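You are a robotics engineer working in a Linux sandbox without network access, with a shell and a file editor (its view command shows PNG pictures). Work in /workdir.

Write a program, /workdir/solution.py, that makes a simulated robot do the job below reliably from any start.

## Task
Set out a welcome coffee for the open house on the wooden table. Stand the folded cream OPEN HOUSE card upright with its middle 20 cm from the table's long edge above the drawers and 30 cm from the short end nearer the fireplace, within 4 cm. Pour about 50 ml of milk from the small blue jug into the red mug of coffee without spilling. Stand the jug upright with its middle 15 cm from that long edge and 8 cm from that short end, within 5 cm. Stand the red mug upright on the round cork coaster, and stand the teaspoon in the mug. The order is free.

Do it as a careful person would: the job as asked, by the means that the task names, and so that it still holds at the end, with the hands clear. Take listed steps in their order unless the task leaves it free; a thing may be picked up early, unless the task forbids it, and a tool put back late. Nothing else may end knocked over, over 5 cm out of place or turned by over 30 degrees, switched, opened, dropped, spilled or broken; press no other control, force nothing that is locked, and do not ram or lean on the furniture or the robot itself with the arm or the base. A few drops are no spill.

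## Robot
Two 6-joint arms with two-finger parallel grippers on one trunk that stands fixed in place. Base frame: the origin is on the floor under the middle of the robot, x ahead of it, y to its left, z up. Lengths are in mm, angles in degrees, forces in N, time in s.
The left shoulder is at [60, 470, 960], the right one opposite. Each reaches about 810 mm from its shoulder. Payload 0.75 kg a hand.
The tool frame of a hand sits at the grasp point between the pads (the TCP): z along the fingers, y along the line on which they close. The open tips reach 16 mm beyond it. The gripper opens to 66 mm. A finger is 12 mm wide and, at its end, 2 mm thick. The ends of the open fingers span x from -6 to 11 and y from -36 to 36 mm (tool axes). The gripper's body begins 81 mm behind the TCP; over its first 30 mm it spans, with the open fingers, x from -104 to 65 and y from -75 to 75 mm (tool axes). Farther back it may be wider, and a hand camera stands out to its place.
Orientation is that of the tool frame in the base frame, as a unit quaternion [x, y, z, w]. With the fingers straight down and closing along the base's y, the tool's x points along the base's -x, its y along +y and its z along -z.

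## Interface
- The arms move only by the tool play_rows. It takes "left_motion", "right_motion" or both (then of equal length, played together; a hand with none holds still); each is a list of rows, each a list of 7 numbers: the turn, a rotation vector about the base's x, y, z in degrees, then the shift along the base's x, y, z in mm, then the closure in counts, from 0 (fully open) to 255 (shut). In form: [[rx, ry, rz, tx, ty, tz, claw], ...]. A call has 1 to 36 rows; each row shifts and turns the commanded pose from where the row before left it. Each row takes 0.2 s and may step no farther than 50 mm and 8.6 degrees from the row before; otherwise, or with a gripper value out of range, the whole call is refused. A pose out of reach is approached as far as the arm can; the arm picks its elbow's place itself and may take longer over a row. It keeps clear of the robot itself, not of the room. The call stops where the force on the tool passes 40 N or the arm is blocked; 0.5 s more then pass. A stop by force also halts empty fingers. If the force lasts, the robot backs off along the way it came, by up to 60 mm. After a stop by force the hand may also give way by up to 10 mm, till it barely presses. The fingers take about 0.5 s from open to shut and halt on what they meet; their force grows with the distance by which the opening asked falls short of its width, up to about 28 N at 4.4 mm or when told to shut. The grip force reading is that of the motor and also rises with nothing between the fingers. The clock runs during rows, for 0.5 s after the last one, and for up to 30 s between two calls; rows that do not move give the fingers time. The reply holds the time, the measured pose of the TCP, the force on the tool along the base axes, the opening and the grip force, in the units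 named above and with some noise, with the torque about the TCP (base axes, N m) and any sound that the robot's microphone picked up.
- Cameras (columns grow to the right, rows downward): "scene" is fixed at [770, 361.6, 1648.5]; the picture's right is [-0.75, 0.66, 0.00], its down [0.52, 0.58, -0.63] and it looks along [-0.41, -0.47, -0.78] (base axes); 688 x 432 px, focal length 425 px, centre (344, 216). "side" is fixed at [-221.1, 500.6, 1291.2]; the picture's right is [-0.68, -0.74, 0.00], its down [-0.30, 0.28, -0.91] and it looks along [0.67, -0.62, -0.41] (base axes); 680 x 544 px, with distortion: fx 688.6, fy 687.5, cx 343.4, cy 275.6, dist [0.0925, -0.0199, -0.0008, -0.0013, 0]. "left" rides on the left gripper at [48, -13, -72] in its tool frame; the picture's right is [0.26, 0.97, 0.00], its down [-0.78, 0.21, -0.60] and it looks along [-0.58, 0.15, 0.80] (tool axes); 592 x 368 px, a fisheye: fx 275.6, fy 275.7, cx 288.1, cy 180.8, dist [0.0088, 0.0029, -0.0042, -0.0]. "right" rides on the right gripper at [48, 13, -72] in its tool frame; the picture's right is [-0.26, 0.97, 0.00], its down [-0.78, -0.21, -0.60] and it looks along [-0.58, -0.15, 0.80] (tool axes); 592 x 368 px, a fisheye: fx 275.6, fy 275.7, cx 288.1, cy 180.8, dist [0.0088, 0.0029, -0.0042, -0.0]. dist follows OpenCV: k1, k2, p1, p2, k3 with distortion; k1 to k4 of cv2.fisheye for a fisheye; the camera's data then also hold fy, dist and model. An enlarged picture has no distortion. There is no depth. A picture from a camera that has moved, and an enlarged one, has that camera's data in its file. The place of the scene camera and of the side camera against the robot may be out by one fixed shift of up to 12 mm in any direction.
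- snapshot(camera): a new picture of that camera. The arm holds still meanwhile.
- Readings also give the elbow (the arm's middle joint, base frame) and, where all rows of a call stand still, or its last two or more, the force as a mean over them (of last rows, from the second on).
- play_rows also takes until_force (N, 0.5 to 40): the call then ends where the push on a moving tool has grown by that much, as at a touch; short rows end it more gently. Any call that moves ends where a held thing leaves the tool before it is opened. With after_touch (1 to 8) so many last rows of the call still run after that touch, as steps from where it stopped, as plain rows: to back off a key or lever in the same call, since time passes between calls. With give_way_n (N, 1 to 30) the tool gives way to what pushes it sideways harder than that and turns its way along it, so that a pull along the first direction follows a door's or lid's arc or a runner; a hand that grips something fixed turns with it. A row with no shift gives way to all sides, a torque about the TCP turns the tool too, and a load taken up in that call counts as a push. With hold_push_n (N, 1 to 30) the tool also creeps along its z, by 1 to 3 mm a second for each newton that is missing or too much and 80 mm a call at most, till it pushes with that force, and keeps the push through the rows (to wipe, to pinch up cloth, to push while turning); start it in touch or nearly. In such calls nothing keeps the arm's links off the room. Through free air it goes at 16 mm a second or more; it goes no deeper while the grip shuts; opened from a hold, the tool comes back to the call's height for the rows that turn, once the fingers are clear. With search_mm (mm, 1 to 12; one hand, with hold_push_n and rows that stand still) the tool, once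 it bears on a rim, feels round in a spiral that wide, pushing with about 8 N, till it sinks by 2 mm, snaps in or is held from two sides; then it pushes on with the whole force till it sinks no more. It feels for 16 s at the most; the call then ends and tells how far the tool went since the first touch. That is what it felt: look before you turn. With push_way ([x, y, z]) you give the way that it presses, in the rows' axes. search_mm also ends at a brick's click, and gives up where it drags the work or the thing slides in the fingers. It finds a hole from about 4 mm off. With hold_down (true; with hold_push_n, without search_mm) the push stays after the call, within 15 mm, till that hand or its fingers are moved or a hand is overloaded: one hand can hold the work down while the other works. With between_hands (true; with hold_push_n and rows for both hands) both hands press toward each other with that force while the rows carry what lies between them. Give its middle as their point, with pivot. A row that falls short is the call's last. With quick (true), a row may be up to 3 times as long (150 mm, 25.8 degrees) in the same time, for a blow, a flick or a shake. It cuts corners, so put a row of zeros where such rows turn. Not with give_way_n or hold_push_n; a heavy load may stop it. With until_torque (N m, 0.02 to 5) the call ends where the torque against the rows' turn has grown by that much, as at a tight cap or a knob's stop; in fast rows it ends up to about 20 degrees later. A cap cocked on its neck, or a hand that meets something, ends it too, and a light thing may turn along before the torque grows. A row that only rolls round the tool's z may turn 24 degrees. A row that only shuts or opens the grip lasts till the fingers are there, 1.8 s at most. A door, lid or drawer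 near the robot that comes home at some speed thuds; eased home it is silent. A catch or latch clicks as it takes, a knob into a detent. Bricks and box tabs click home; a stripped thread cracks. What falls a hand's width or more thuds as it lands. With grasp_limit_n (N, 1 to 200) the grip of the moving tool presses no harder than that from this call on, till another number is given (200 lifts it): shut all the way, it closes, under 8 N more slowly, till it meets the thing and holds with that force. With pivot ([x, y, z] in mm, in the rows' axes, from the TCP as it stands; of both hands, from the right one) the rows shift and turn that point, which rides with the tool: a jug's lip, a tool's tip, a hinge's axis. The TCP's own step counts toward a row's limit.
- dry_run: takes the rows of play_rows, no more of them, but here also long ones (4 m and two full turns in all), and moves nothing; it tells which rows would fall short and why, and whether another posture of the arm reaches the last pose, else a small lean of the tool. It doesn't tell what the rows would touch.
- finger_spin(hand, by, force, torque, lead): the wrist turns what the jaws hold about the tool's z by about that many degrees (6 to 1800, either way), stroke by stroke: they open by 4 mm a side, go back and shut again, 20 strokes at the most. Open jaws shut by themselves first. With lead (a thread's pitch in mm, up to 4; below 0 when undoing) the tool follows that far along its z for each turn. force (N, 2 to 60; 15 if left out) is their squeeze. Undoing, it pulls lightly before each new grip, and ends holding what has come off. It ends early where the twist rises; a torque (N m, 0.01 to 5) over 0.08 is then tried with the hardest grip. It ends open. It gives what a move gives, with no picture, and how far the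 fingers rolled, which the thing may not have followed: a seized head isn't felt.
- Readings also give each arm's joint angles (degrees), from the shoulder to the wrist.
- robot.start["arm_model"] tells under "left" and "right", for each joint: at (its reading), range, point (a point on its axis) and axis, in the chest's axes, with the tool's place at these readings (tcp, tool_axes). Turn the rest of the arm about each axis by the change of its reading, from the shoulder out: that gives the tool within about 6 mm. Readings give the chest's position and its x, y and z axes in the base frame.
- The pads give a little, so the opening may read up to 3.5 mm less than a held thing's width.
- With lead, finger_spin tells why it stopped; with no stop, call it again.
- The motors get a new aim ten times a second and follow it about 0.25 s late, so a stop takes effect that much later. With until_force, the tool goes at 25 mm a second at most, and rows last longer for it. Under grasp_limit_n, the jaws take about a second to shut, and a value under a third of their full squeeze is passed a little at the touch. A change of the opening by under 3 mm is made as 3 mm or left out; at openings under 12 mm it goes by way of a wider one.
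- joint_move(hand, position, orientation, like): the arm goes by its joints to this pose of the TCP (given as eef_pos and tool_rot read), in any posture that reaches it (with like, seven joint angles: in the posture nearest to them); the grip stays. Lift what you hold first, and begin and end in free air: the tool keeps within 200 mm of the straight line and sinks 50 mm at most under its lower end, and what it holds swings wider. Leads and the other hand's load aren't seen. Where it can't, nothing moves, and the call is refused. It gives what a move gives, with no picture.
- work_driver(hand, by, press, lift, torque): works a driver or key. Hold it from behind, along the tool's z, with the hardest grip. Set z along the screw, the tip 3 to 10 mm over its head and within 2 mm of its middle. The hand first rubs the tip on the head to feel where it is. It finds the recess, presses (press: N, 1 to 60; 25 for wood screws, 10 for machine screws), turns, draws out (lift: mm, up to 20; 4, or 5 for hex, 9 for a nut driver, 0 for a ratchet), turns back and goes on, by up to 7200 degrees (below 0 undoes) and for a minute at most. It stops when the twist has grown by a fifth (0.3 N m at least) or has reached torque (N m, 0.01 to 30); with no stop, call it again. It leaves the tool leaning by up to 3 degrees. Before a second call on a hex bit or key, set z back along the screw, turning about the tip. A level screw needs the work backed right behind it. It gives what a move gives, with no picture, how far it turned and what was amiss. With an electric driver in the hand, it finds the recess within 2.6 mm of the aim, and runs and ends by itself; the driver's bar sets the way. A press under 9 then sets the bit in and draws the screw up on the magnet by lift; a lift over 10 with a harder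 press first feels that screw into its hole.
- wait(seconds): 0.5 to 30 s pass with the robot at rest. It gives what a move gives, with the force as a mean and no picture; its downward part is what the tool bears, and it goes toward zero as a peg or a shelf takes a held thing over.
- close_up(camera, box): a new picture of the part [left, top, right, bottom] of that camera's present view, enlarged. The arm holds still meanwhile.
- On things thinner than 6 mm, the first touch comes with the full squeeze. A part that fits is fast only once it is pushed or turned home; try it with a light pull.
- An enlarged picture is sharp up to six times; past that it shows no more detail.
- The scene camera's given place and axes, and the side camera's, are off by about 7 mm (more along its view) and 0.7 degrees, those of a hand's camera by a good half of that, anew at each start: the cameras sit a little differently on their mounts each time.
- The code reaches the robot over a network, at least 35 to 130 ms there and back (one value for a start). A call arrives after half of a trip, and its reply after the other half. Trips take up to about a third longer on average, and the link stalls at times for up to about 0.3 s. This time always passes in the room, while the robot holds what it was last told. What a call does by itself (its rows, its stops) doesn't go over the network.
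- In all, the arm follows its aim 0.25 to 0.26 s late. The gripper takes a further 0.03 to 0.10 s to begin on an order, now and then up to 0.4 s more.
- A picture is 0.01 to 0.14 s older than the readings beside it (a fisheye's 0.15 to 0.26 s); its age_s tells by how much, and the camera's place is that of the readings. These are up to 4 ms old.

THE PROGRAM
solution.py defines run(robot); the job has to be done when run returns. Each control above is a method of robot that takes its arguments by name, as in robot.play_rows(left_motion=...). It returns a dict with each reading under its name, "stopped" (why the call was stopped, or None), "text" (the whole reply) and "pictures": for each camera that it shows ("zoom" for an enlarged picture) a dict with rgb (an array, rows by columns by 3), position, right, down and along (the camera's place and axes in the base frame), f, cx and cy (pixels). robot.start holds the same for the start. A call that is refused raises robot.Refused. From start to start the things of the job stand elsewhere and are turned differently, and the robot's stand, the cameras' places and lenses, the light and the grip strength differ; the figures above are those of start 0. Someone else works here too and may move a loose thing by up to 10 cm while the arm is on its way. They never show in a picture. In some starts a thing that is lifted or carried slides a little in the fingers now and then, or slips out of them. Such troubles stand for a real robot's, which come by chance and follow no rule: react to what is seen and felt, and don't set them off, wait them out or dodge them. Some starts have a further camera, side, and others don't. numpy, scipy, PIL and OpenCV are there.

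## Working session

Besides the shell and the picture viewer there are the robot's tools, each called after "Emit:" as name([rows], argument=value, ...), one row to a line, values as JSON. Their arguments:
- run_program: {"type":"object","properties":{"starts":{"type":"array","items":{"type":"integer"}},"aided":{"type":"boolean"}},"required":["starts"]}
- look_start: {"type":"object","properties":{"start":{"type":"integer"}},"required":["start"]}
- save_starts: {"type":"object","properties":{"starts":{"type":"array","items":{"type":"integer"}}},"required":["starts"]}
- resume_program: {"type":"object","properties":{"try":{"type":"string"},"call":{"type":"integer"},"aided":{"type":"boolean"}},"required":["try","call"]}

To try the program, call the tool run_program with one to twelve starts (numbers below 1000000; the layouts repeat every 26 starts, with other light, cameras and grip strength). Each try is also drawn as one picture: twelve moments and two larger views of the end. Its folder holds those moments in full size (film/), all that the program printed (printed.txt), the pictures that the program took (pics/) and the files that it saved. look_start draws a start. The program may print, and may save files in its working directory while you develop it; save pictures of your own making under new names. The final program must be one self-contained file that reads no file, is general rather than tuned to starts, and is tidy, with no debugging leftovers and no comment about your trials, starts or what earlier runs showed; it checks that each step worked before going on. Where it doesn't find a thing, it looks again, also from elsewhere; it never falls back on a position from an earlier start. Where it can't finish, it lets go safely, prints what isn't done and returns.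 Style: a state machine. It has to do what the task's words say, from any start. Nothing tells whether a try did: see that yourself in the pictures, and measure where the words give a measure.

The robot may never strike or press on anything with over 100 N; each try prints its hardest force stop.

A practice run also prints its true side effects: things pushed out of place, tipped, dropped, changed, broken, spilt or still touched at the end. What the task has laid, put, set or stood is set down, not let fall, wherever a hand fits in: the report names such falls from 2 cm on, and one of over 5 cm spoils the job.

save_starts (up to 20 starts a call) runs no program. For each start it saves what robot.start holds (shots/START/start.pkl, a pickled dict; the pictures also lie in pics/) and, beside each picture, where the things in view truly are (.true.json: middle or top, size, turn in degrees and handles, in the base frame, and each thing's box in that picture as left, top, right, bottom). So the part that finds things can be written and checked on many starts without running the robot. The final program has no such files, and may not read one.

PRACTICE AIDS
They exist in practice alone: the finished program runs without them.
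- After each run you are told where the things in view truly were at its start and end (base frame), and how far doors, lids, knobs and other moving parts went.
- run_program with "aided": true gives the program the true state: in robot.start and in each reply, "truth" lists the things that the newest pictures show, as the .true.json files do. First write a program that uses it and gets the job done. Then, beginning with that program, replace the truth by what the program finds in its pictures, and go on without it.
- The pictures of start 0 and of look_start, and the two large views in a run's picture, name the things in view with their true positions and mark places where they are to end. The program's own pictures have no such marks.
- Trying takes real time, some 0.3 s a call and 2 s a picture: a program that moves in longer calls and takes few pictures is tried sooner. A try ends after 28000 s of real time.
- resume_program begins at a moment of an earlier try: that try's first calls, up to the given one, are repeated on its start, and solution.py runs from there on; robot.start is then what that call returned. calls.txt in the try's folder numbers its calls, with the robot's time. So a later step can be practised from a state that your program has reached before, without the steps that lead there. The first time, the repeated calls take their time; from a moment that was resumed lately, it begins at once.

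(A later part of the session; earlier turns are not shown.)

```bash
cd /workdir && cat src/40_arm.py src/45_motion.py
```

```text
# ----------------------------------------------------------------------------
# The arm: kinematics and body.
# ----------------------------------------------------------------------------

FULL_OPENING = 66.0
FLANGE = np.array([[0, 0, 1], [0, 1, 0], [-1, 0, 0.0]])


def box_points(x, y, z, spacing=16.0):
    ticks = [np.linspace(a, b, int((b - a) / spacing) + 2) for a, b in (x, y, z)]
    grid = np.stack(np.meshgrid(*ticks, indexing="ij"), -1)
    on_face = np.ones(grid.shape[:3], bool)
    on_face[1:-1, 1:-1, 1:-1] = False
    return grid[on_face]


# A finger, from its tip back: z, least and greatest x, least and greatest distance from its pad.
FINGER = np.array([(16, -1.7, 8.1, -0.3, 1.4), (-14, -11.9, 14.5, 2.4, 13), (-45, -22, 22, 3, 24), (-81, -16, 18, 3, 25)])
PALM = [box_points((-28, 32), (-75, 75), (-111, -81)), box_points((36, 65), (-25, 25), (-92, -66)),
        box_points((-104, -30), (-25, 25), (-140, -85)), box_points((-35, 30), (-30, 30), (-235, -111), 25)]
PALM_POINTS = np.vstack(PALM)


def finger_corners(side, opening, sections=FINGER):
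    return np.array([[[x0, y0, z], [x1, y0, z], [x1, y1, z], [x0, y1, z]]
                     for z, x0, x1, y0, y1 in sections]) * [1, side, 1] + [0, side * opening / 2, 0]


@functools.cache
def finger_points(opening):
    rails = [finger_corners(side, opening)[:, k] for side in (1, -1) for k in range(4)]
    return np.vstack([polyline(rail, 7.0) for rail in rails])


class FingerTips:
    """The ends of the two fingers, as the hand's own camera sees them."""

    def __init__(self, opening):
        self.parts = [Wedge(finger_corners(side, opening, FINGER[:2]).reshape(-1, 3)) for side in (1, -1)]

    def bulk(self, p):
        return np.full(p.shape[:-1], 99.0)


class Wedge:
    """A convex body between four front and four back corners; its back has no outline."""

    kind = "dark"

    def __init__(self, corners):
        self.corners = corners

    def outline(self, eye):
        view = self.corners - eye
        flat = view @ tool_axes(view.mean(0), np.array([1.0, 0, 0]))
        hull = cv2.convexHull((flat[:, :2] / flat[:, 2:]).astype(np.float32), returnPoints=False).ravel()
        points, normals = [], []
        for a, b in zip(hull, np.roll(hull, -1)):
            if min(a, b) < 4:
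                line = polyline(self.corners[[a, b]], 1.0)
                line = (line[1:] + line[:-1]) / 2
                n = unit(np.cross(view[a], view[b]))
                points.append(line)
                normals.append(np.tile(-np.sign(n @ view.mean(0)) * n, (len(line), 1)))
        return np.vstack(points), np.vstack(normals)


class Kinematics:
    """A six-joint arm with a spherical wrist, measured from the robot's own model of itself."""

    JOINTS = [0, 1, 3, 4, 5, 6]

    def __init__(self, model, chest):
        at, axis, point = (np.array(model[k])[self.JOINTS] for k in ("at", "axis", "point"))
        self.low, self.high = np.array(model["range"])[self.JOINTS].T
        self.shoulder = np.round(chest) + point[1]
        self.upper, self.fore = length(point[2] - point[1]), length(point[4] - point[2])
        self.hand = length(model["tcp"] - point[4])
        self.crook = math.degrees(math.acos((point[2] - point[1])[2] / self.upper)) - at[1]
        if (point[2] - point[1])[:2] @ (point[4] - point[1])[:2] < 0:
            self.crook = -self.crook - 2 * at[1]
        mirror = np.sign(axis[0, 2])
        self.signs = np.array([mirror, 1, 1, mirror, 1, mirror])

    def chain(self, q):
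        """The tool's pose, and a point on and the axis of each joint."""
        a = q * self.signs
        waist = rot_z(a[0])
        elbow = self.shoulder + waist @ rot_y(a[1] + self.crook)[:, 2] * self.upper
        fore = waist @ rot_y(a[1] + a[2] - 90)
        wrist = elbow + fore[:, 0] * self.fore
        bent = fore @ rot_x(a[3]) @ rot_y(a[4])
        tool = pose(bent @ rot_x(a[5]) @ FLANGE, wrist + bent[:, 0] * self.hand)
        points = np.array([self.shoulder, self.shoulder, elbow, wrist, wrist, wrist])
        axes = np.array([UP, waist[:, 1], waist[:, 1], fore[:, 0], bent[:, 1], bent[:, 0]]) * self.signs[:, None]
        return tool, points, axes

    def tool(self, q):
        return self.chain(q)[0]

    def jacobian(self, q, point):
        """The twist about a point of the hand for one degree of each joint."""
        _, points, axes = self.chain(q)
        return np.vstack([axes.T, np.radians(np.cross(axes, point - points)).T])

    def solve(self, T):
        """The joint angles for tool poses, with the elbow up and the wrist bent down; NaN where there are none."""
        R = T[..., :3, :3] @ FLANGE.T
        x, y, z = np.moveaxis(T[..., :3, 3] - self.hand * R[..., 0] - self.shoulder, -1, 0)
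        cosine = (x * x + y * y + z * z - self.upper ** 2 - self.fore ** 2) / (2 * self.upper * self.fore)
        bend = np.arccos(np.where(np.abs(cosine) < 0.999, cosine, np.nan))
        raised = np.arctan2(np.hypot(x, y), z) - np.arctan2(self.fore * np.sin(bend), self.upper + self.fore * cosine)
        waist = np.arctan2(y, x)
        cw, sw, cp, sp = (f(a)[..., None] for a in (waist, raised + bend - np.pi / 2) for f in (np.cos, np.sin))
        outward, across = cw * R[..., 0, :] + sw * R[..., 1, :], cw * R[..., 1, :] - sw * R[..., 0, :]
        along, above = cp * outward - sp * R[..., 2, :], sp * outward + cp * R[..., 2, :]
        wrist = [np.arctan2(across[..., 0], -above[..., 0]), np.arccos(np.clip(along[..., 0], -1, 1)),
                 np.arctan2(along[..., 1], along[..., 2])]
        return (np.degrees(np.stack([waist, raised, bend, *wrist], -1)) + [0, -self.crook, self.crook, 0, 0, 0]) * self.signs

    def leeway(self, q):
        """How many degrees the joints are from their limits, a stretched elbow and a straight wrist."""
        low = np.maximum(self.low, [-np.inf, -np.inf, self.crook + 10, -np.inf, 8, -np.inf])
        return np.nan_to_num(np.minimum(q - low, self.high - q).min(-1), nan=-99)

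    def skeleton(self, q):
        """Points spread over the hand and along the arm's links."""
        tool, points, _ = self.chain(q)
        return np.vstack([apply(tool, np.vstack([PALM_POINTS[::5], finger_points(40)[::8]])), polyline(points[1:4], 30)])

    def bodies(self, T, q, opening):
        """The arm as convex clouds of points: the fingers first."""
        points = self.chain(q)[1]
        parts = [finger_corners(side, opening).reshape(-1, 3) for side in (1, -1)] + PALM
        cube = box_points(*[(-30, 30)] * 3, 99)
        links = [np.vstack([points[a] + cube, points[b] + cube]) for a, b in ((2, 3), (1, 2))]
        return [apply(T, part) for part in parts] + links


# ----------------------------------------------------------------------------
# Motion.
# ----------------------------------------------------------------------------

class Trouble(Exception):
    """A step did not work out."""


# How far the command runs ahead of each joint while it turns in its positive and its negative direction.
LEAD = np.array([[0.15, -0.35, 0.1, 0.2, 0.2, 0.2], [-0.15, -2.6, -0.75, -0.2, -0.4, -0.2]])


class Arm:
    """One arm, moved along paths of true joint angles in spite of its soft joints."""

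    def __init__(self, link, name):
        start = link.robot.start
        self.link, self.name, self.other = link, name, None
        self.kinematics = Kinematics(start["arm_model"][name], start["chest position"])
        self.joints = Joints(self.kinematics)
        self.take_in(start)
        self.hand = Placed(np.eye(4), self.joints)
        self.camera = Placed(inv(self.hand.T) @ camera_pose(start["pictures"][name]), self.hand)
        self.command, self.lead = None, LEAD.copy()
        self.claw, self.load = 255 * (1 - self.opening / FULL_OPENING), None

    def take_in(self, reply):
        self.joints.read = np.array(reply[self.name + "_joint angles"], float)[Kinematics.JOINTS]
        self.opening = reply[self.name + "_width"]

    @property
    def q(self):
        return self.joints.read + self.joints.value

    def tool(self, q):
        return self.kinematics.tool(q) @ self.hand.local

    def solve(self, T):
        return self.kinematics.solve(T @ inv(self.hand.local))

    def leeway(self, T):
        return self.kinematics.leeway(self.solve(T))

    def straight(self, poses, leeway, spacing=12.0):
        """The joint path along straight lines through tool poses; None if the arm cannot follow it."""
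        steps = [poses[0]]
        for A, B in zip(poses, poses[1:]):
            twist = twist_between(A, B)
            count = math.ceil(max(length(twist[3:]), 3 * length(twist[:3]), 1) / spacing)
            steps += [twisted(A, twist * k / count) for k in range(1, count + 1)]
        path = self.solve(np.array(steps))
        if self.kinematics.leeway(path[1:]).min() > leeway and np.abs(np.diff(path, axis=0)).max() < 2.5 * spacing:
            return path
        return None

    def anchor(self):
        """Rows count from the commanded pose. Where that isn't known, command the one that holds the arm still."""
        if self.command is None:
            self.command = self.joints.read + self.lead.mean(0)
            T = self.kinematics.tool(self.command)
            with contextlib.suppress(Trouble):
                self.link.call("joint_move", hand=self.name, position=T[:3, 3].tolist(),
                               orientation=Rotation.from_matrix(T[:3, :3]).as_quat().tolist(),
                               like=np.insert(self.command, 2, 0).tolist())
        return self.command

    def play(self, commands, still=0, **options):
        """Send joint commands, one a row."""
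        rows, before = [], self.kinematics.tool(self.anchor())
        for command in commands:
            now = self.kinematics.tool(command)
            twist = twist_between(before, now)
            count = math.ceil(max(length(twist[:3]) / 8.4, length(twist[3:]) / 48, 1e-3))
            rows += [[*map(float, twist / count), round(self.claw)]] * count
            before, self.command = now, command
        rows += [[0.0] * 6 + [round(self.claw)]] * still
        for k in range(0, len(rows), 36):
            reply = self.link.call("play_rows", **{self.name + "_motion": rows[k:k + 36]}, **options)
            if reply["stopped"] or "out of reach" in reply["text"]:
                self.command = None
                raise Trouble(f"the {self.name} arm was stopped: {reply['stopped'] or 'out of reach'}")

    def follow(self, path, speed, learn=True):
        """Go along a joint path at this speed (mm/s), with a gentle start and end."""
        path = np.vstack([self.q, path]) - self.joints.value
        tools = [self.kinematics.tool(q) for q in path]
        steps = [twist_between(A, B) for A, B in zip(tools, tools[1:])]
        run = np.r_[0, np.cumsum([max(length(s[3:]), 4.5 * length(s[:3]), 1e-3) for s in steps])]
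        count = math.ceil(run[-1] / (0.2 * speed)) + 2
        pace = np.minimum(np.minimum(np.arange(count), np.arange(count)[::-1]) + 1, 3)
        marks = np.cumsum(pace) / pace.sum() * run[-1]
        here, ahead, commands = path[0], self.anchor() - path[0], []
        for q in np.stack([np.interp(marks, run, c) for c in path.T], -1):
            ahead = np.clip(ahead + 12 * (q - here), self.lead[1], self.lead[0])
            commands.append(q + ahead)
            here = q
        self.play(commands, still=1)
        if learn and speed <= 80:
            self.learn(ahead == self.lead)

    def learn(self, pulling):
        """Take the present lead of the joints that were last pulled one way as their lead for that way."""
        self.lead = np.where(pulling, self.command - self.joints.read, self.lead)
        least = 0.4 * (LEAD[0] - LEAD[1])
        self.lead[0] = np.where(pulling[1], np.maximum(self.lead[0], self.lead[1] + least), self.lead[0])
        self.lead[1] = np.minimum(self.lead[1], self.lead[0] - least)
        self.lead = np.clip(self.lead, LEAD - 2, LEAD + 2)

    def settle(self, q, within):
        """Correct the joints one by one until the tool is this near (mm) to where they put it."""
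        self.link.call("wait", seconds=0.5)
        for _ in range(6):
            off = q - self.q
            effect = self.kinematics.jacobian(q, self.hand.at) * [[2], [2], [2], [1], [1], [1]]
            wrong = np.linalg.norm(effect, axis=0) * np.abs(off) > 0.45 * within
            if length(effect @ off) < within or not wrong.any():
                break
            pulling = np.array([wrong & (off > 0), wrong & (off < 0)])
            aim = np.where(wrong, q - self.joints.value + (pulling * self.lead).sum(0), self.command)
            self.play([(self.command + aim) / 2, aim], still=1)
            self.learn(pulling)

    def relax(self):
        """Stand still with the command drawn back from the joints' lead, so that the arm does not creep."""
        limit = (LEAD[0] - LEAD[1]) / 4
        command = self.anchor()
        self.play([command + np.clip(self.joints.read + self.lead.mean(0) - command, -limit, limit)], still=1)

    def go(self, poses, speed, within=None, learn=True):
        """Move the tool along straight lines through poses."""
        path = self.straight([self.hand.T, *poses], leeway=-6)
        if path is None:
            raise Trouble(f"the {self.name} arm cannot reach along its way")
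        self.follow(path[1:], speed, learn)
        if within:
            self.settle(path[-1], within)

    def set_fingers(self, opening, force=200):
        self.claw = 255 * (1 - opening / FULL_OPENING)
        self.play([], still=3, grasp_limit_n=force)


class Link:
    """The connection to the robot; every reply brings the readings of both arms up to date."""

    def __init__(self, robot):
        self.robot = robot
        self.arms = [Arm(self, name) for name in ("left", "right")]
        self.arms[0].other, self.arms[1].other = self.arms[::-1]

    def call(self, control, **arguments):
        try:
            reply = getattr(self.robot, control)(**arguments)
        except self.robot.Refused as refusal:
            raise Trouble(f"{control} was refused: {refusal}") from refusal
        for arm in self.arms:
            if arm.name + "_width" in reply:
                arm.take_in(reply)
        return reply
```

```bash
cd /workdir && cat src/50_room.py
```

```text
# ----------------------------------------------------------------------------
# The room: where things are, kept up to date from all cameras.
# ----------------------------------------------------------------------------

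# Standard deviations of corrections: three turns, then three shifts.
ON_TABLE = [0.05, 0.05, 10, 6, 6, 0.1]
IN_HAND = [3, 3, 3, 3, 3, 3]
HAND_SLACK = np.array([0.3, 0.3, 0.3, 1.2, 1.2, 1.2])


def verdict(shares):
    """Whether a thing's outline met its edges in the pictures; None if it was hardly in view."""
    met, seen = shares.sum(0).T
    return bool((met > 0.5 * seen - 0.12).all()) if seen.max() > 0.25 else None


class Room:
    """The things, the table's corner and the true places of cameras and hands."""

    def __init__(self, link):
        self.link, self.arms, self.belief = link, link.arms, Belief()
        self.table, self.slab = Placed(np.eye(4)), Thing(Slab(), np.eye(4))
        self.things, self.missing, self.sighted = {}, set(SHAPES), set()
        self.corner = self.free_area = None
        self.cameras = {arm.name: arm.camera for arm in self.arms}
        self.lenses = link.robot.start["pictures"]
        self.fixed = [name for name in ("scene", "side") if name in self.lenses]
        for name in self.fixed:
            self.cameras[name] = Placed(camera_pose(self.lenses[name]))
            self.belief.admit(self.cameras[name], [0.6, 0.6, 0.6, 8, 8, 9])
        for arm in self.arms:
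            self.belief.admit(arm.joints, [0.8, 1, 1, 2.5, 2.5, 2.5])
            self.belief.admit(arm.camera, [0.3, 0.3, 0.3, 3.5, 3.5, 3.5])

    @property
    def middle(self):
        """A point amid the things, or in front of the robot while none is known."""
        return np.median([t.at for t in self.things.values()] or [[450, 0, TABLE_Z]], axis=0)

    def riding_on(self, carrier):
        return [t for t in self.things.values() if t.rides_on(carrier)]

    def spot(self, inward, along):
        """The point of the table that is so far from its long edge and from its short end."""
        return apply(self.corner, [inward, -along, 0])

    def measures(self, points):
        return apply(inv(self.corner), points)[..., :2] * [1, -1]

    def beyond_free_area(self, points):
        """How far points lie toward the table's clutter, or too near its edge."""
        measures = self.measures(points)
        return np.maximum(measures - self.free_area - 30, 3 * (30 - measures)).max(-1).clip(0)

    def layout(self):
        return {name: (t.parent, t.local) for name, t in self.things.items()}

    def changed_since(self, layout, by):
        """Whether a part of any thing has moved by so much against what carries it."""
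        for name, thing in self.things.items():
            parent, before = layout.get(name, (None, None))
            if parent is not thing.parent:
                return True
            moves = apply(thing.local, thing.shape.cloud) - apply(before, thing.shape.cloud)
            if thing.shape is not DIPPED_SPOON and np.linalg.norm(moves, axis=1).max() > by:
                return True
        return False

    def stand(self, name, T):
        """Believe a thing to stand upright under a pose: on the coaster if it is the mug and over it."""
        coaster = self.things.get("coaster")
        raised = name == "mug" and coaster and length((T[:2, 3] - coaster.at[:2])) < 0.8 * Disc.radius
        thing = self.things.setdefault(name, Thing(SHAPES[name], T))
        thing.shape = SHAPES[name]
        thing.place(standing(T[:2, 3], yaw_of(T), TABLE_Z + (Disc.height if raised else 0)), self.table)

    @contextlib.contextmanager
    def supposing(self, name, T):
        """Take a standing thing to be elsewhere for a while."""
        thing = self.things[name]
        real = thing.local
        thing.place(T, self.table)
        yield
        thing.put(real, self.table)

    def dip(self, turn, slope):
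        """Believe the spoon to lean in the mug."""
        spoon = self.things["spoon"]
        self.belief.dismiss(spoon)
        spoon.shape = DIPPED_SPOON
        spoon.put(spoon_in_mug(turn, slope), self.things["mug"])

    def forget(self, name):
        self.missing.discard(name)
        if name in self.things:
            self.belief.dismiss(self.things.pop(name))

    def picture(self, name, focus=None):
        """A picture of a camera, enlarged on the points of focus; None if they are out of its view."""
        if focus is None:
            return self.masked(name, self.link.call("snapshot", camera=name)["pictures"][name])
        lens = Picture(self.lenses[name], self.cameras[name])
        size = np.array(lens.free.shape[::-1])
        pixels = lens.project(focus)
        middle, half = (pixels.max(0) + pixels.min(0)) / 2, np.maximum(np.ptp(pixels, axis=0) / 2 + 6, size / 14)
        box = np.clip([middle - half, middle + half], 0, size).astype(int)
        if (box[1] - box[0]).min() < 24:
            return None
        return self.masked(name, self.link.call("close_up", camera=name, box=box.ravel().tolist())["pictures"]["zoom"])

    def masked(self, name, data):
        picture = Picture(data, self.cameras[name])
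        for arm in self.arms:
            bodies = arm.kinematics.bodies(arm.hand.T, arm.q, arm.opening)
            picture.hide(bodies[:2] if arm.name == name else bodies)
        return picture

    def close_ups(self, things, margin):
        corners = box_points(*[(-margin, margin)] * 2, (0, 1), 999)
        focus = np.vstack([t.cloud[::3, None] + corners for t in things]).reshape(-1, 3)
        return [p for p in (self.picture(name, focus) for name in self.fixed) if p]

    def calibrate_mount(self, arm, pictures):
        """Find where the hand's camera sits from where it sees the finger tips; False if it does not see them."""
        tips = Thing(FingerTips(arm.opening), np.eye(4), arm.hand)
        for picture in pictures:
            picture.free[3:-3, 3:-3] = 1
            picture.refresh()
        shifts = np.vstack([square_grid(11, 1.0) + depth * UP for depth in range(-12, 13, 2)])
        tried = np.hstack([0 * shifts, shifts @ arm.camera.T[:3, :3].T])
        scores = sum(agreement(p, tips, tried, slack=1.0) for p in pictures)
        arm.camera.value = arm.camera.value - np.r_[0, 0, 0, shifts[scores.argmax()]]
        cov, shares = adjust(self.belief, pictures, [tips], (2.5, 2, 1.5, 1, 1))
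        if shares[0][..., 0].max(0).min() < 0.5:
            self.belief.assume(self.belief.mean)
            return False
        self.belief.cov, self.belief.mean = cov, self.belief.values
        return True

    def search_table(self, pictures):
        """Give each missing thing its likeliest place anywhere on the table in front of the robot."""
        for name in sorted(self.missing):
            _, T = search(pictures, SHAPES[name], np.array([450, 0, TABLE_Z]), 500, tries=6)
            if T is not None:
                self.stand(name, T)

    def fix_corner(self, pictures, goals):
        """Find the table's corner, and take the strip that the things and their goals span as free of clutter."""
        places = np.array([t.at for t in self.things.values()])
        score, corner = find_corner(pictures, places, self.blockers())
        if score < 0.5:
            return False
        self.corner = corner
        self.belief.dismiss(self.table)
        self.free_area = np.maximum(np.max(goals, axis=0), [0, self.measures(places)[:, 1].max()])
        return True

    def blockers(self):
        return [t for t in self.things.values() if t.shape.height > 30] + [self.slab]

    def fit(self, pictures):
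        """Fit everything to the pictures; returns the covariance and a verdict by thing."""
        things = {name: t for name, t in self.things.items() if t.shape is not DIPPED_SPOON}
        for thing in things.values():
            thing.put(thing.local, thing.parent)
            self.belief.admit(thing, ON_TABLE if thing.parent is self.table else IN_HAND)
        cov, shares = adjust(self.belief, pictures, list(things.values()), blockers=self.blockers())
        return cov, dict(zip(things, map(verdict, shares)))

    def observe(self, arms, doubt=0.0):
        """Bring the belief up to date with pictures of these arms' cameras and the fixed ones."""
        for arm in arms:
            arm.relax()
            arm.hand.put(np.eye(4), arm.joints)
            self.belief.admit(arm.hand, HAND_SLACK * (1 if arm.load is None else 2))
        if self.corner is None:
            self.belief.admit(self.table, [1e-3, 1e-3, 3, 40, 40, 1e-3])
        near = [self.picture(arm.name) for arm in arms]
        if not self.things:
            return near
        pictures = near + self.close_ups(self.things.values(), 25)
        self.align_cameras(pictures, doubt)
        before = self.layout()
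        cov, verdicts = self.fit(pictures)
        doubted = [name for name in verdicts if verdicts[name] is False]
        if any([self.seek(name, pictures) for name in doubted]):
            pictures = near + self.close_ups(self.things.values(), 25)
            cov, verdicts = self.fit(pictures)
        self.belief.cov, self.belief.mean = cov, self.belief.values
        self.sighted = {name for name in verdicts if verdicts[name]}
        self.missing -= self.sighted
        for name in set(doubted) - self.sighted:
            parent, local = before[name]
            self.things[name].put(local, parent)
            if parent is self.table:
                self.missing.add(name)
        self.seek_spoon_in_mug(pictures)
        return pictures

    def align_cameras(self, pictures, doubt):
        """Bring the cameras that are known too roughly for a fit near to their places."""
        things = [t for t in self.things.values() if t.parent is self.table]
        at_things = np.hstack([np.radians(np.cross(np.eye(3), self.middle).T), np.eye(3)])
        for picture in pictures:
            L = self.belief.lever(picture.camera)
            cov = L @ self.belief.cov @ L.T
            if np.trace(at_things @ cov @ at_things.T) > 7 ** 2:
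                align(self.belief, picture, things, cov + np.diag([0] * 3 + [doubt ** 2] * 3))

    def seek(self, name, pictures):
        """Search for a thing that isn't seen where it was believed to be; True if there is a likelier place."""
        thing = self.things[name]
        if thing.parent is self.table:
            pictures = pictures + self.close_ups([thing], 130)
            found = [search(pictures, thing.shape, thing.at, 200), sweep(pictures, thing.shape, thing.T, 12)]
        else:
            found = [swing(pictures, thing)]
        score, T = max(found, key=first)
        if score < sum(agreement(p, thing, np.zeros((1, 6)))[0] for p in pictures) + 0.03:
            return False
        if thing.parent is self.table:
            self.stand(name, T)
        else:
            thing.place(T, thing.parent)
        return True

    def seek_spoon_in_mug(self, pictures):
        """Find which way the spoon leans if it is in the mug, or might be."""
        mug, spoon = self.things.get("mug"), self.things.get("spoon")
        if not (mug and spoon) or not (spoon.parent is mug or "spoon" in self.missing):
            return

        def score(leaning):
            trial = Thing(DIPPED_SPOON, spoon_in_mug(*leaning), mug)
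            away = abs(wrap(leaning[0] - bearing(spoon.local[:3, 0]))) * (spoon.parent is mug)
            return sum(agreement(p, trial, np.zeros((1, 6)), slack=1.5)[0] for p in pictures) - away / 600

        turn, _ = max(itertools.product(range(0, 360, 4), (31, 22)), key=score)
        best = max(itertools.product(range(turn - 4, turn + 5, 2), range(16, 37, 3)), key=score)
        if score(best) > 0.3 * len(pictures):
            self.dip(*best)
            self.sighted.add("spoon")
            self.missing.discard("spoon")

    def level(self, arm, low, high):
        """The level of the drink between two bounds, as an arm's camera and the fixed ones see it; else None."""
        mug = self.things["mug"]
        focus = mug.at + box_points((-50, 50), (-50, 50), (60, 110), 999)
        pictures = [self.picture(name, focus) for name in (arm.name, *self.fixed)]
        scores = sum(waterline(p, mug, [self.things["jug"]]) for p in pictures if p) * (LEVELS > low) * (LEVELS < high)
        if scores.max() < 0.2:
            return None
        weights = np.maximum(scores - 0.6 * scores.max(), 0) * (np.abs(LEVELS - LEVELS[scores.argmax()]) < 2)
        return weights @ LEVELS / weights.sum()
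```

```bash
cd /workdir && cat src/60_plan.py src/65_grips.py
```

```text
# ----------------------------------------------------------------------------
# Planning: clearances, ways through the air and places to look from.
# ----------------------------------------------------------------------------

HOVER, LIFT = 60.0, 20.0
# Distances from other things that must be kept, and that are ample: as a rule, and for fine work.
MARGINS, FINE_MARGINS = (6, 22), (3, 11)


def shortfall(value, least, enough):
    """A cost that is zero for a value that is enough, and forbids one under the least."""
    return np.where(value < least, np.inf, (np.maximum(enough - value, 0) / (enough - least)) ** 2)


def cheapest(options, refine, limit):
    """The best (cost, result) that `refine` makes of (lower bound, option) pairs, of which it tries only a few."""
    best = np.inf, None
    for k, (bound, option) in enumerate(sorted(options, key=first)):
        if bound >= best[0] - 0.03 or k >= (limit if best[1] else 5 * limit):
            break
        best = min(best, refine(option), key=first)
    return best


def clearance(points, obstacles):
    """The least distance of the points from the things."""
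    least = 99.0
    for thing in obstacles:
        local = apply(inv(thing.T), points)
        near = local[((local - thing.shape.middle) ** 2).sum(-1) < (thing.shape.extent + 70) ** 2]
        if len(near):
            least = min(least, thing.shape.gap(near).min())
    return least


def hand_clearance(room, poses, opening, ignore=()):
    """The least distance of the hand in these poses from the things, the trunk and the table."""
    palm = np.vstack([apply(T, PALM_POINTS) for T in poses])
    points = np.vstack([palm] + [apply(T, finger_points(round(opening))) for T in poses])
    obstacles = [t for t in room.things.values() if t not in ignore] + [room.slab]
    return min(clearance(points, obstacles), palm[:, 2].min() - TABLE_Z - 10)


def swept(arm, path):
    """Points of the space that an arm takes up along a joint path."""
    return np.vstack([arm.kinematics.skeleton(q) for q in path])


def arm_clearance(arm, q, points):
    """About how far an arm in a posture is from the other one, which is given by points."""
    return cdist(arm.kinematics.skeleton(q), points).min() - 80


def path_clearance(room, arm, path, opening, load, hold, touching=()):
    """The least distance from anything else along a joint path. `load` are the things that ride along, and
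    `hold` is the pose in the room against which the hand holds them."""
    hands = [arm.tool(q) for q in path]
    gap = min(hand_clearance(room, hands, opening, load), arm_clearance(arm.other, arm.other.q, swept(arm, path[::2])))
    if load:
        cloud = apply(inv(hold), np.vstack([t.cloud for t in load]))
        others = [t for t in room.things.values() if t not in load and t not in touching] + [room.slab]
        gap = min(gap, clearance(np.vstack([apply(T, cloud) for T in hands]), others))
    return gap


def joint_line(a, b, spacing=3.0):
    return np.linspace(a, b, int(np.abs(b - a).max() / spacing) + 2)


def travel(room, arm, goal):
    """Take a hand that holds nothing that could spill through the air to a posture."""
    start, load = arm.q, room.riding_on(arm.hand)
    if np.isnan(goal).any():
        raise Trouble(f"the {arm.name} arm cannot reach its aim")
    lowest = np.vstack([finger_points(round(arm.opening))] + [apply(inv(arm.hand.T), t.cloud) for t in load])

    def room_on(path):
        height = min(apply(arm.tool(q), lowest)[:, 2].min() for q in path) - TABLE_Z
        return min(height, path_clearance(room, arm, path, arm.opening, load, arm.hand.T))

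    ways, at_start = [], room_on([start]) - 2
    enough = min(35, at_start, room_on([goal]) - 2)
    for up, down in sorted(itertools.product((0, 8, 18, 30), repeat=2), key=sum):
        corners = [start, start - [0, up, 0, 0, 0, 0], goal - [0, down, 0, 0, 0, 0], goal]
        path = np.vstack([joint_line(a, b) for a, b in zip(corners, corners[1:])])
        ways.append((room_on(path), path))
        if ways[-1][0] >= enough:
            break
    gap, path = max(ways, key=first)
    if gap < min(3, at_start):
        raise Trouble(f"the {arm.name} arm finds no free way")
    arm.follow(path, 200)


def rest_posture(room, arm):
    """A posture beside the table in which the arm hides least from the fixed cameras."""
    places = [t.at for t in room.things.values()] + [room.middle]
    spots = np.vstack([at + square_grid(60, 30) + 40 * UP for at in places])

    def hidden(q):
        cost = 0.002 * abs(q[0] + 10)
        for name, weight in zip(room.fixed, (1.0, 0.5)):
            lens = Picture(room.lenses[name], room.cameras[name])
            lens.hide(arm.kinematics.bodies(arm.tool(q), q, FULL_OPENING))
            cost += weight * (1 - lens.read(lens.free, lens.project(spots)).mean())
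        return cost

    return min((np.array([waist, shoulder, elbow, 0, 180 - shoulder - elbow, 0.0])
                for waist in (-34, -10, 12) for shoulder, elbow in ((-10, 92), (-32, 112))), key=hidden)


def viewpoints(arm, target, leeway, step=30):
    """Postures well over the table from which the hand's camera looks at a point, and the camera's places."""
    turns = np.array([pose(tool_axes(rot(tilt * heading(toward)) @ -UP, heading(roll))) for tilt, toward, roll
                      in itertools.product((5, 20, 35, 50), range(0, 360, step), range(0, 360, 30))])
    hands = np.concatenate([shifted(turns @ pose(None, -distance * unit([-0.4, 0, 0.9]) - arm.camera.local[:3, 3]), target)
                            for distance in (290, 340, 400, 470, 550, 650)])
    lowest = (hands[:, 2, :3] @ np.vstack([PALM_POINTS, [0, 0, 16]]).T).min(1) + hands[:, 2, 3]
    postures = arm.solve(hands)
    good = (arm.kinematics.leeway(postures) > leeway) & (lowest > TABLE_Z + 180) & (np.abs(postures[:, 3]) < 60)
    return postures[good], (hands[good] @ arm.camera.local)[:, :3, 3]


def unlike_views(arm, target, count):
    """A few near viewpoints that differ as much as can be."""
    postures, eyes = viewpoints(arm, target, 20)
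    if not len(postures):
        return []
    distances = np.linalg.norm(eyes - target, axis=1)
    postures = postures[distances < np.sort(distances)[:80].max() + 1]
    chosen = [arm.q]
    while len(chosen) <= count:
        gaps = np.linalg.norm((postures[:, None] - chosen) * [2, 2, 2, 1.5, 1.5, 0.6], axis=-1)
        chosen.append(postures[gaps[:, 0].argmin() if len(chosen) == 1 else gaps[:, 1:].min(1).argmax()])
    return sorted(chosen[1:], key=lambda q: q[5])


def wall_in_sight(mug_at, eye, screens):
    """The share of the mug's far wall, at the height of the drink, that is seen from a place past convex screens."""
    wall = np.array([MUG_BORE * heading(bearing(eye - mug_at) + a) + 64 * UP for a in range(116, 245, 8)])
    sight = eye - mug_at - wall
    seen = np.linalg.norm((wall + sight * (MUG.height - wall[:, 2:]) / sight[:, 2:])[:, :2], axis=1) < MUG_BORE - 3
    axes = tool_axes(mug_at - eye, UP)

    def flat(points):
        view = (points - eye) @ axes
        return (view[:, :2] / np.maximum(view[:, 2:], 1) * length(eye - mug_at)).astype(np.float32)

    spots = flat(mug_at + wall).tolist()
    for screen in screens:
        hull = cv2.convexHull(flat(screen))
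        seen &= [cv2.pointPolygonTest(hull, spot, True) < -3 for spot in spots]
    return seen.mean()


def lookout(room, arm, busy, screens, shunned):
    """The posture from which an arm best sees the level in the mug past `screens`, clear of the points `busy`
    that the other arm sweeps, and from another side than the bearings in `shunned`."""
    mug = room.things["mug"]
    options = []
    for q, eye in zip(*viewpoints(arm, mug.at + 80 * UP, 10, step=15)):
        coarse = length(eye - mug.at) / 400 / max(length(unit(eye - mug.at)[:2]), 0.1)
        tried = sum(abs(wrap(bearing(eye - mug.at) - side)) < 20 for side in shunned)
        options.append((0.3 * coarse + 3 * (1 - wall_in_sight(mug.at, eye, screens)) + tried + abs(q[3]) / 300, q))

    def refine(option):
        cost, q = option
        return cost + shortfall(arm_clearance(arm, q, busy), 20, 45), [q]

    _, found = cheapest([(cost, (cost, q)) for cost, q in options], refine, len(options))
    return found[0] if found else arm.q


def reach_cost(arm, hands):
    return shortfall(arm.leeway(hands), 3, 20)


def access_cost(arm, hands):
    """What it costs in nearness to the arm's limits to take or leave a thing with the hand in these poses."""
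    return np.max([reach_cost(arm, T) for T in (hands, backed(hands, HOVER), shifted(hands, LIFT * UP))], axis=0)


def approach_cost(room, hand, grip, ignore):
    """What it costs in nearness to things for the open hand to come to a pose, or to leave it."""
    gap = hand_clearance(room, [backed(hand, d) for d in (0, 20, 40, HOVER)], grip.opening, ignore)
    return shortfall(gap, *grip.margins)


def sweep_cost(room, arm, thing, grip, poses, touching, margins=MARGINS):
    """What it costs in nearness to things and to the arm's limits to move a held thing through poses."""
    path = arm.straight([T @ grip.held for T in poses], leeway=1, spacing=20)
    if path is None:
        return np.inf
    gap = path_clearance(room, arm, path, grip.opening, room.riding_on(thing), thing.T @ grip.held, touching)
    return shortfall(gap, *margins) + shortfall(arm.kinematics.leeway(path).min(), 1, 18)


def carry_way(room, arm, thing, grip, start, end):
    """The cheapest way for an upright thing, as low over the table as it can be: (cost, poses)."""
    aside = np.cross(unit((end - start)[:3, 3] * [1, 1, 0]), UP)
    # A wide turn may have to go the long way round, for the wrist's sake.
    spins = (0, 180) if abs(wrap(yaw_of(end) - yaw_of(start))) > 60 else (0,)
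    options = []
    for height in (LIFT, 35, 75, 120):
        a, b = (shifted(T, UP * max(0, TABLE_Z + height - apply(T, thing.shape.cloud)[:, 2].min())) for T in (start, end))
        for detour, spin in itertools.product((0, 45, -45, 90, -90, 140, -140), spins):
            middle = shifted(blend(a, b, 0.5) @ pose(rot_z(spin)), aside * detour)
            beyond = room.beyond_free_area(middle[:3, 3]) * (detour != 0)
            if beyond < 1.5 * height:
                cost = (height - LIFT) / 30 + abs(detour) / 250 + beyond / 100 + spin / 900
                options.append((cost, (cost, [a, middle, b] + [end] * int(b[2, 3] > end[2, 3] + 2))))

    def refine(option):
        cost, poses = option
        return cost + sweep_cost(room, arm, thing, grip, poses, [room.things.get("coaster")]), poses

    return cheapest(options, refine, len(options))


class Aim:
    """What is to be done with a held thing: a choice of moves, each a row of its poses with a cost. It is let go
    after the move unless another aim follows. Without `level` it may take any way to the move's beginning."""

    def __init__(self, moves, costs, touching=(), margins=MARGINS, level=True, then=None):
        self.moves, self.costs = np.asarray(moves), np.asarray(costs, float)
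        self.touching, self.margins, self.level, self.then = touching, margins, level, then

    def bounds(self, arm, held):
        """A lower bound on the cost of each move, for each of many poses of the hand on the thing."""
        hands = self.moves @ held[:, None, None]
        reach = reach_cost(arm, hands).max(-1)
        if self.then:
            return self.costs + reach + self.then.bounds(arm, held).min(1, keepdims=True)
        return self.costs + np.maximum(reach, reach_cost(arm, backed(hands[:, :, -1], HOVER)))

    def plan(self, room, arm, thing, grip, start, limit=8):
        """Choose a move and the way to it: (cost, (index of the move, way))."""
        costs = self.bounds(arm, grip.held[None])[0]
        if self.level:
            costs = costs + np.abs(wrap(yaw_of(self.moves[:, 0]) - yaw_of(start))) / 400

        def refine(k):
            move = self.moves[k]
            cost, way = costs[k] + sweep_cost(room, arm, thing, grip, move, self.touching, self.margins), None
            if cost < np.inf and self.then:
                cost += self.then.plan(room, arm, thing, grip, move[0], 2)[0] - self.then.bounds(arm, grip.held[None]).min()
            elif cost < np.inf:
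                cost += approach_cost(room, move[-1] @ grip.held, grip, room.riding_on(thing))
            if cost < np.inf and self.level:
                extra, way = carry_way(room, arm, thing, grip, start, move[0])
                cost += extra
            return cost, (k, way)

        return cheapest(zip(costs, itertools.count()), refine, limit)


def plan_pick(room, thing, grips, aim, limit=8):
    """Choose an arm and a grip that also suit the aim: (cost, (arm, grip, index of the move, way))."""
    options = []
    for arm in room.arms:
        costs = access_cost(arm, thing.T @ np.array([grip.T for grip in grips]))
        for grip, cost in zip(grips, costs):
            if cost < np.inf:
                cost += grip.cost + approach_cost(room, thing.T @ grip.T, grip, [thing])
            if cost < np.inf:
                options.append((cost + aim.bounds(arm, grip.held[None]).min(), (cost, arm, grip)))

    def refine(option):
        cost, arm, grip = option
        extra, choice = aim.plan(room, arm, thing, grip, thing.T @ grip.T @ inv(grip.held), 3)
        return cost + extra, choice and (arm, grip, *choice)

    return cheapest(options, refine, limit)


def prospects(room, poses, grips, aim):
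    """A lower bound on the cost of picking a thing up in each of the poses and going on to the aim."""
    hands, held = np.array([grip.T for grip in grips]), np.array([grip.held for grip in grips])
    own = np.array([grip.cost for grip in grips])
    return np.min([access_cost(arm, poses[:, None] @ hands) + own + aim.bounds(arm, held).min(1) for arm in room.arms],
                  axis=(0, 2))


# ----------------------------------------------------------------------------
# Where the things are held, and the moves that are made with them.
# ----------------------------------------------------------------------------

# The hand's pose in the thing's frame as it closes and once it holds, the opening before the grasp,
# the range of openings that hold, the limit of the squeeze, a cost, and the margins to other things.
Grip = collections.namedtuple("Grip", "T held opening widths force cost margins", defaults=[MARGINS])


def pinch(point, slant, side, at=(3.2, 0, 16)):
    """The hand closing along y and leaning toward x, with the spot `at` of its fingers on a point."""
    R = tool_axes(rot_y(slant) @ -UP, np.array([side, 0.0, 0]))
    return pose(R, point - R @ at)


def rim_grips(radius, height, turns, slants):
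    """One finger inside a vessel and one outside, at these bearings from its handle."""
    grips = []
    for turn, slant, side in itertools.product(turns, slants, (1, -1)):
        T = pose(rot_z(turn + 90)) @ pinch([-0.18 * slant, -radius, height], slant, side)
        grips.append(Grip(T, T, 26, (2, 9), 200, abs(slant) / 80))
    return grips


def mug_grips(level):
    return rim_grips(37, max(74, level + 7), range(50, 311, 20), (0, 15, -15, 30, -30))


def jug_grips():
    return rim_grips(28.3, 74, (40, -40), (0, 10, -10, 20, -20))


def card_grips():
    """Gently, over the ridge. A hand that comes a little from the side tips the card into line with itself."""
    def hand(slant, roll, side):
        return pose(rot_x(roll), [0, 0, 37]) @ pinch([0, 0, -3], slant, side)

    return [Grip(hand(slant, roll, side), hand(slant, roll / 5, side), 40, (3, 30), 7, (slant / 70) ** 2 + abs(roll) / 20)
            for slant in (0, 15, -15, 28, -28, 40, -40, 50, -50) for roll in (0, 10, -10, 20, -20) for side in (1, -1)]


def spoon_grips():
    """Near the end of the handle, with the tips down on the table."""
    hands = [(pinch([98, 0, 0], slant, side, (8.1 if side > 0 else -1.7, 0, 16)), slant)
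             for slant in (34, 28, 20, 10, 0) for side in (1, -1)]
    return [Grip(T, T, 23, (4, 13), 200, abs(slant - 20) / 60, FINE_MARGINS) for T, slant in hands]


def setting(room, name, poses, costs, support=None):
    """The aim of standing a thing in one of the poses, which cost more the nearer they are to other things."""
    thing = room.things[name]
    others = [t for t in room.things.values() if t is not support and not t.rides_on(thing)]
    clouds = np.vstack([t.cloud for t in others] + [np.zeros((1, 3))])
    gaps = [min(clearance(trial.cloud, others), clearance(clouds, [trial])) for trial in (Thing(SHAPES[name], T) for T in poses)]
    moves = [[shifted(T, LIFT * UP), T] for T in poses]
    return Aim(moves, costs + shortfall(np.array(gaps), *MARGINS), touching=list(room.things.values()), level=name != "spoon")


def dipping(room):
    """The aim of lowering the spoon through the middle of the mug's mouth, best leaning toward the mug's handle."""
    mug, moves, costs = room.things["mug"], [], []
    for turn, slope in itertools.product(range(0, 360, 10), (26, 16)):
        centred = mug.T @ spoon_in_mug(turn, slope, 0)
        moves.append([shifted(centred, 112 * UP), shifted(centred, 55 * UP), mug.T @ spoon_in_mug(turn, slope, 24)])
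        costs.append(abs(wrap(turn)) / 200 + (26 - slope) / 20)
    return Aim(moves, costs, touching=[mug], margins=FINE_MARGINS, level=False)


SIDES, TILTS = np.arange(0, 360, 10), (0, 15, 30, 45, 60, 75, 88)


def tilted_jug(mug_at, side, tilt):
    """The jug's pose when it is tilted over a mug, coming from the bearing `side`."""
    R = rot_z(side) @ rot_y(-tilt)
    out = np.interp(tilt, (0, 15, 30, 60), (54, 35, 19, 17))
    above = np.interp(tilt, (0, 15, 30, 45, 60), (24, 32, 38, 20, 15))
    return pose(R, mug_at + out * heading(side) + (MUG.height + above) * UP - R @ JUG_LIP)


def beside_cost(turns):
    """What it costs to bring the jug to a side of the mug that is so many degrees from its handle or the spoon."""
    return 4 * shortfall(np.abs(wrap(turns)), -1, 110)


def pouring(mug_at, costs, then):
    """The aim of tilting the jug over the mug from one of the sides."""
    return Aim([[tilted_jug(mug_at, side, tilt) for tilt in TILTS] for side in SIDES], costs, margins=FINE_MARGINS, then=then)


def pouring_screens(arm, jug, held, mug):
    """The convex bodies that may hide the inside of the mug while the jug is in this pose."""
    body = apply(jug, JUG.body[0].points[::2, ::3].reshape(-1, 3))
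    return [body[body[:, 2] > mug.at[2] + MUG.height - 5]] + arm.kinematics.bodies(jug @ held, arm.solve(jug @ held), 4)
```

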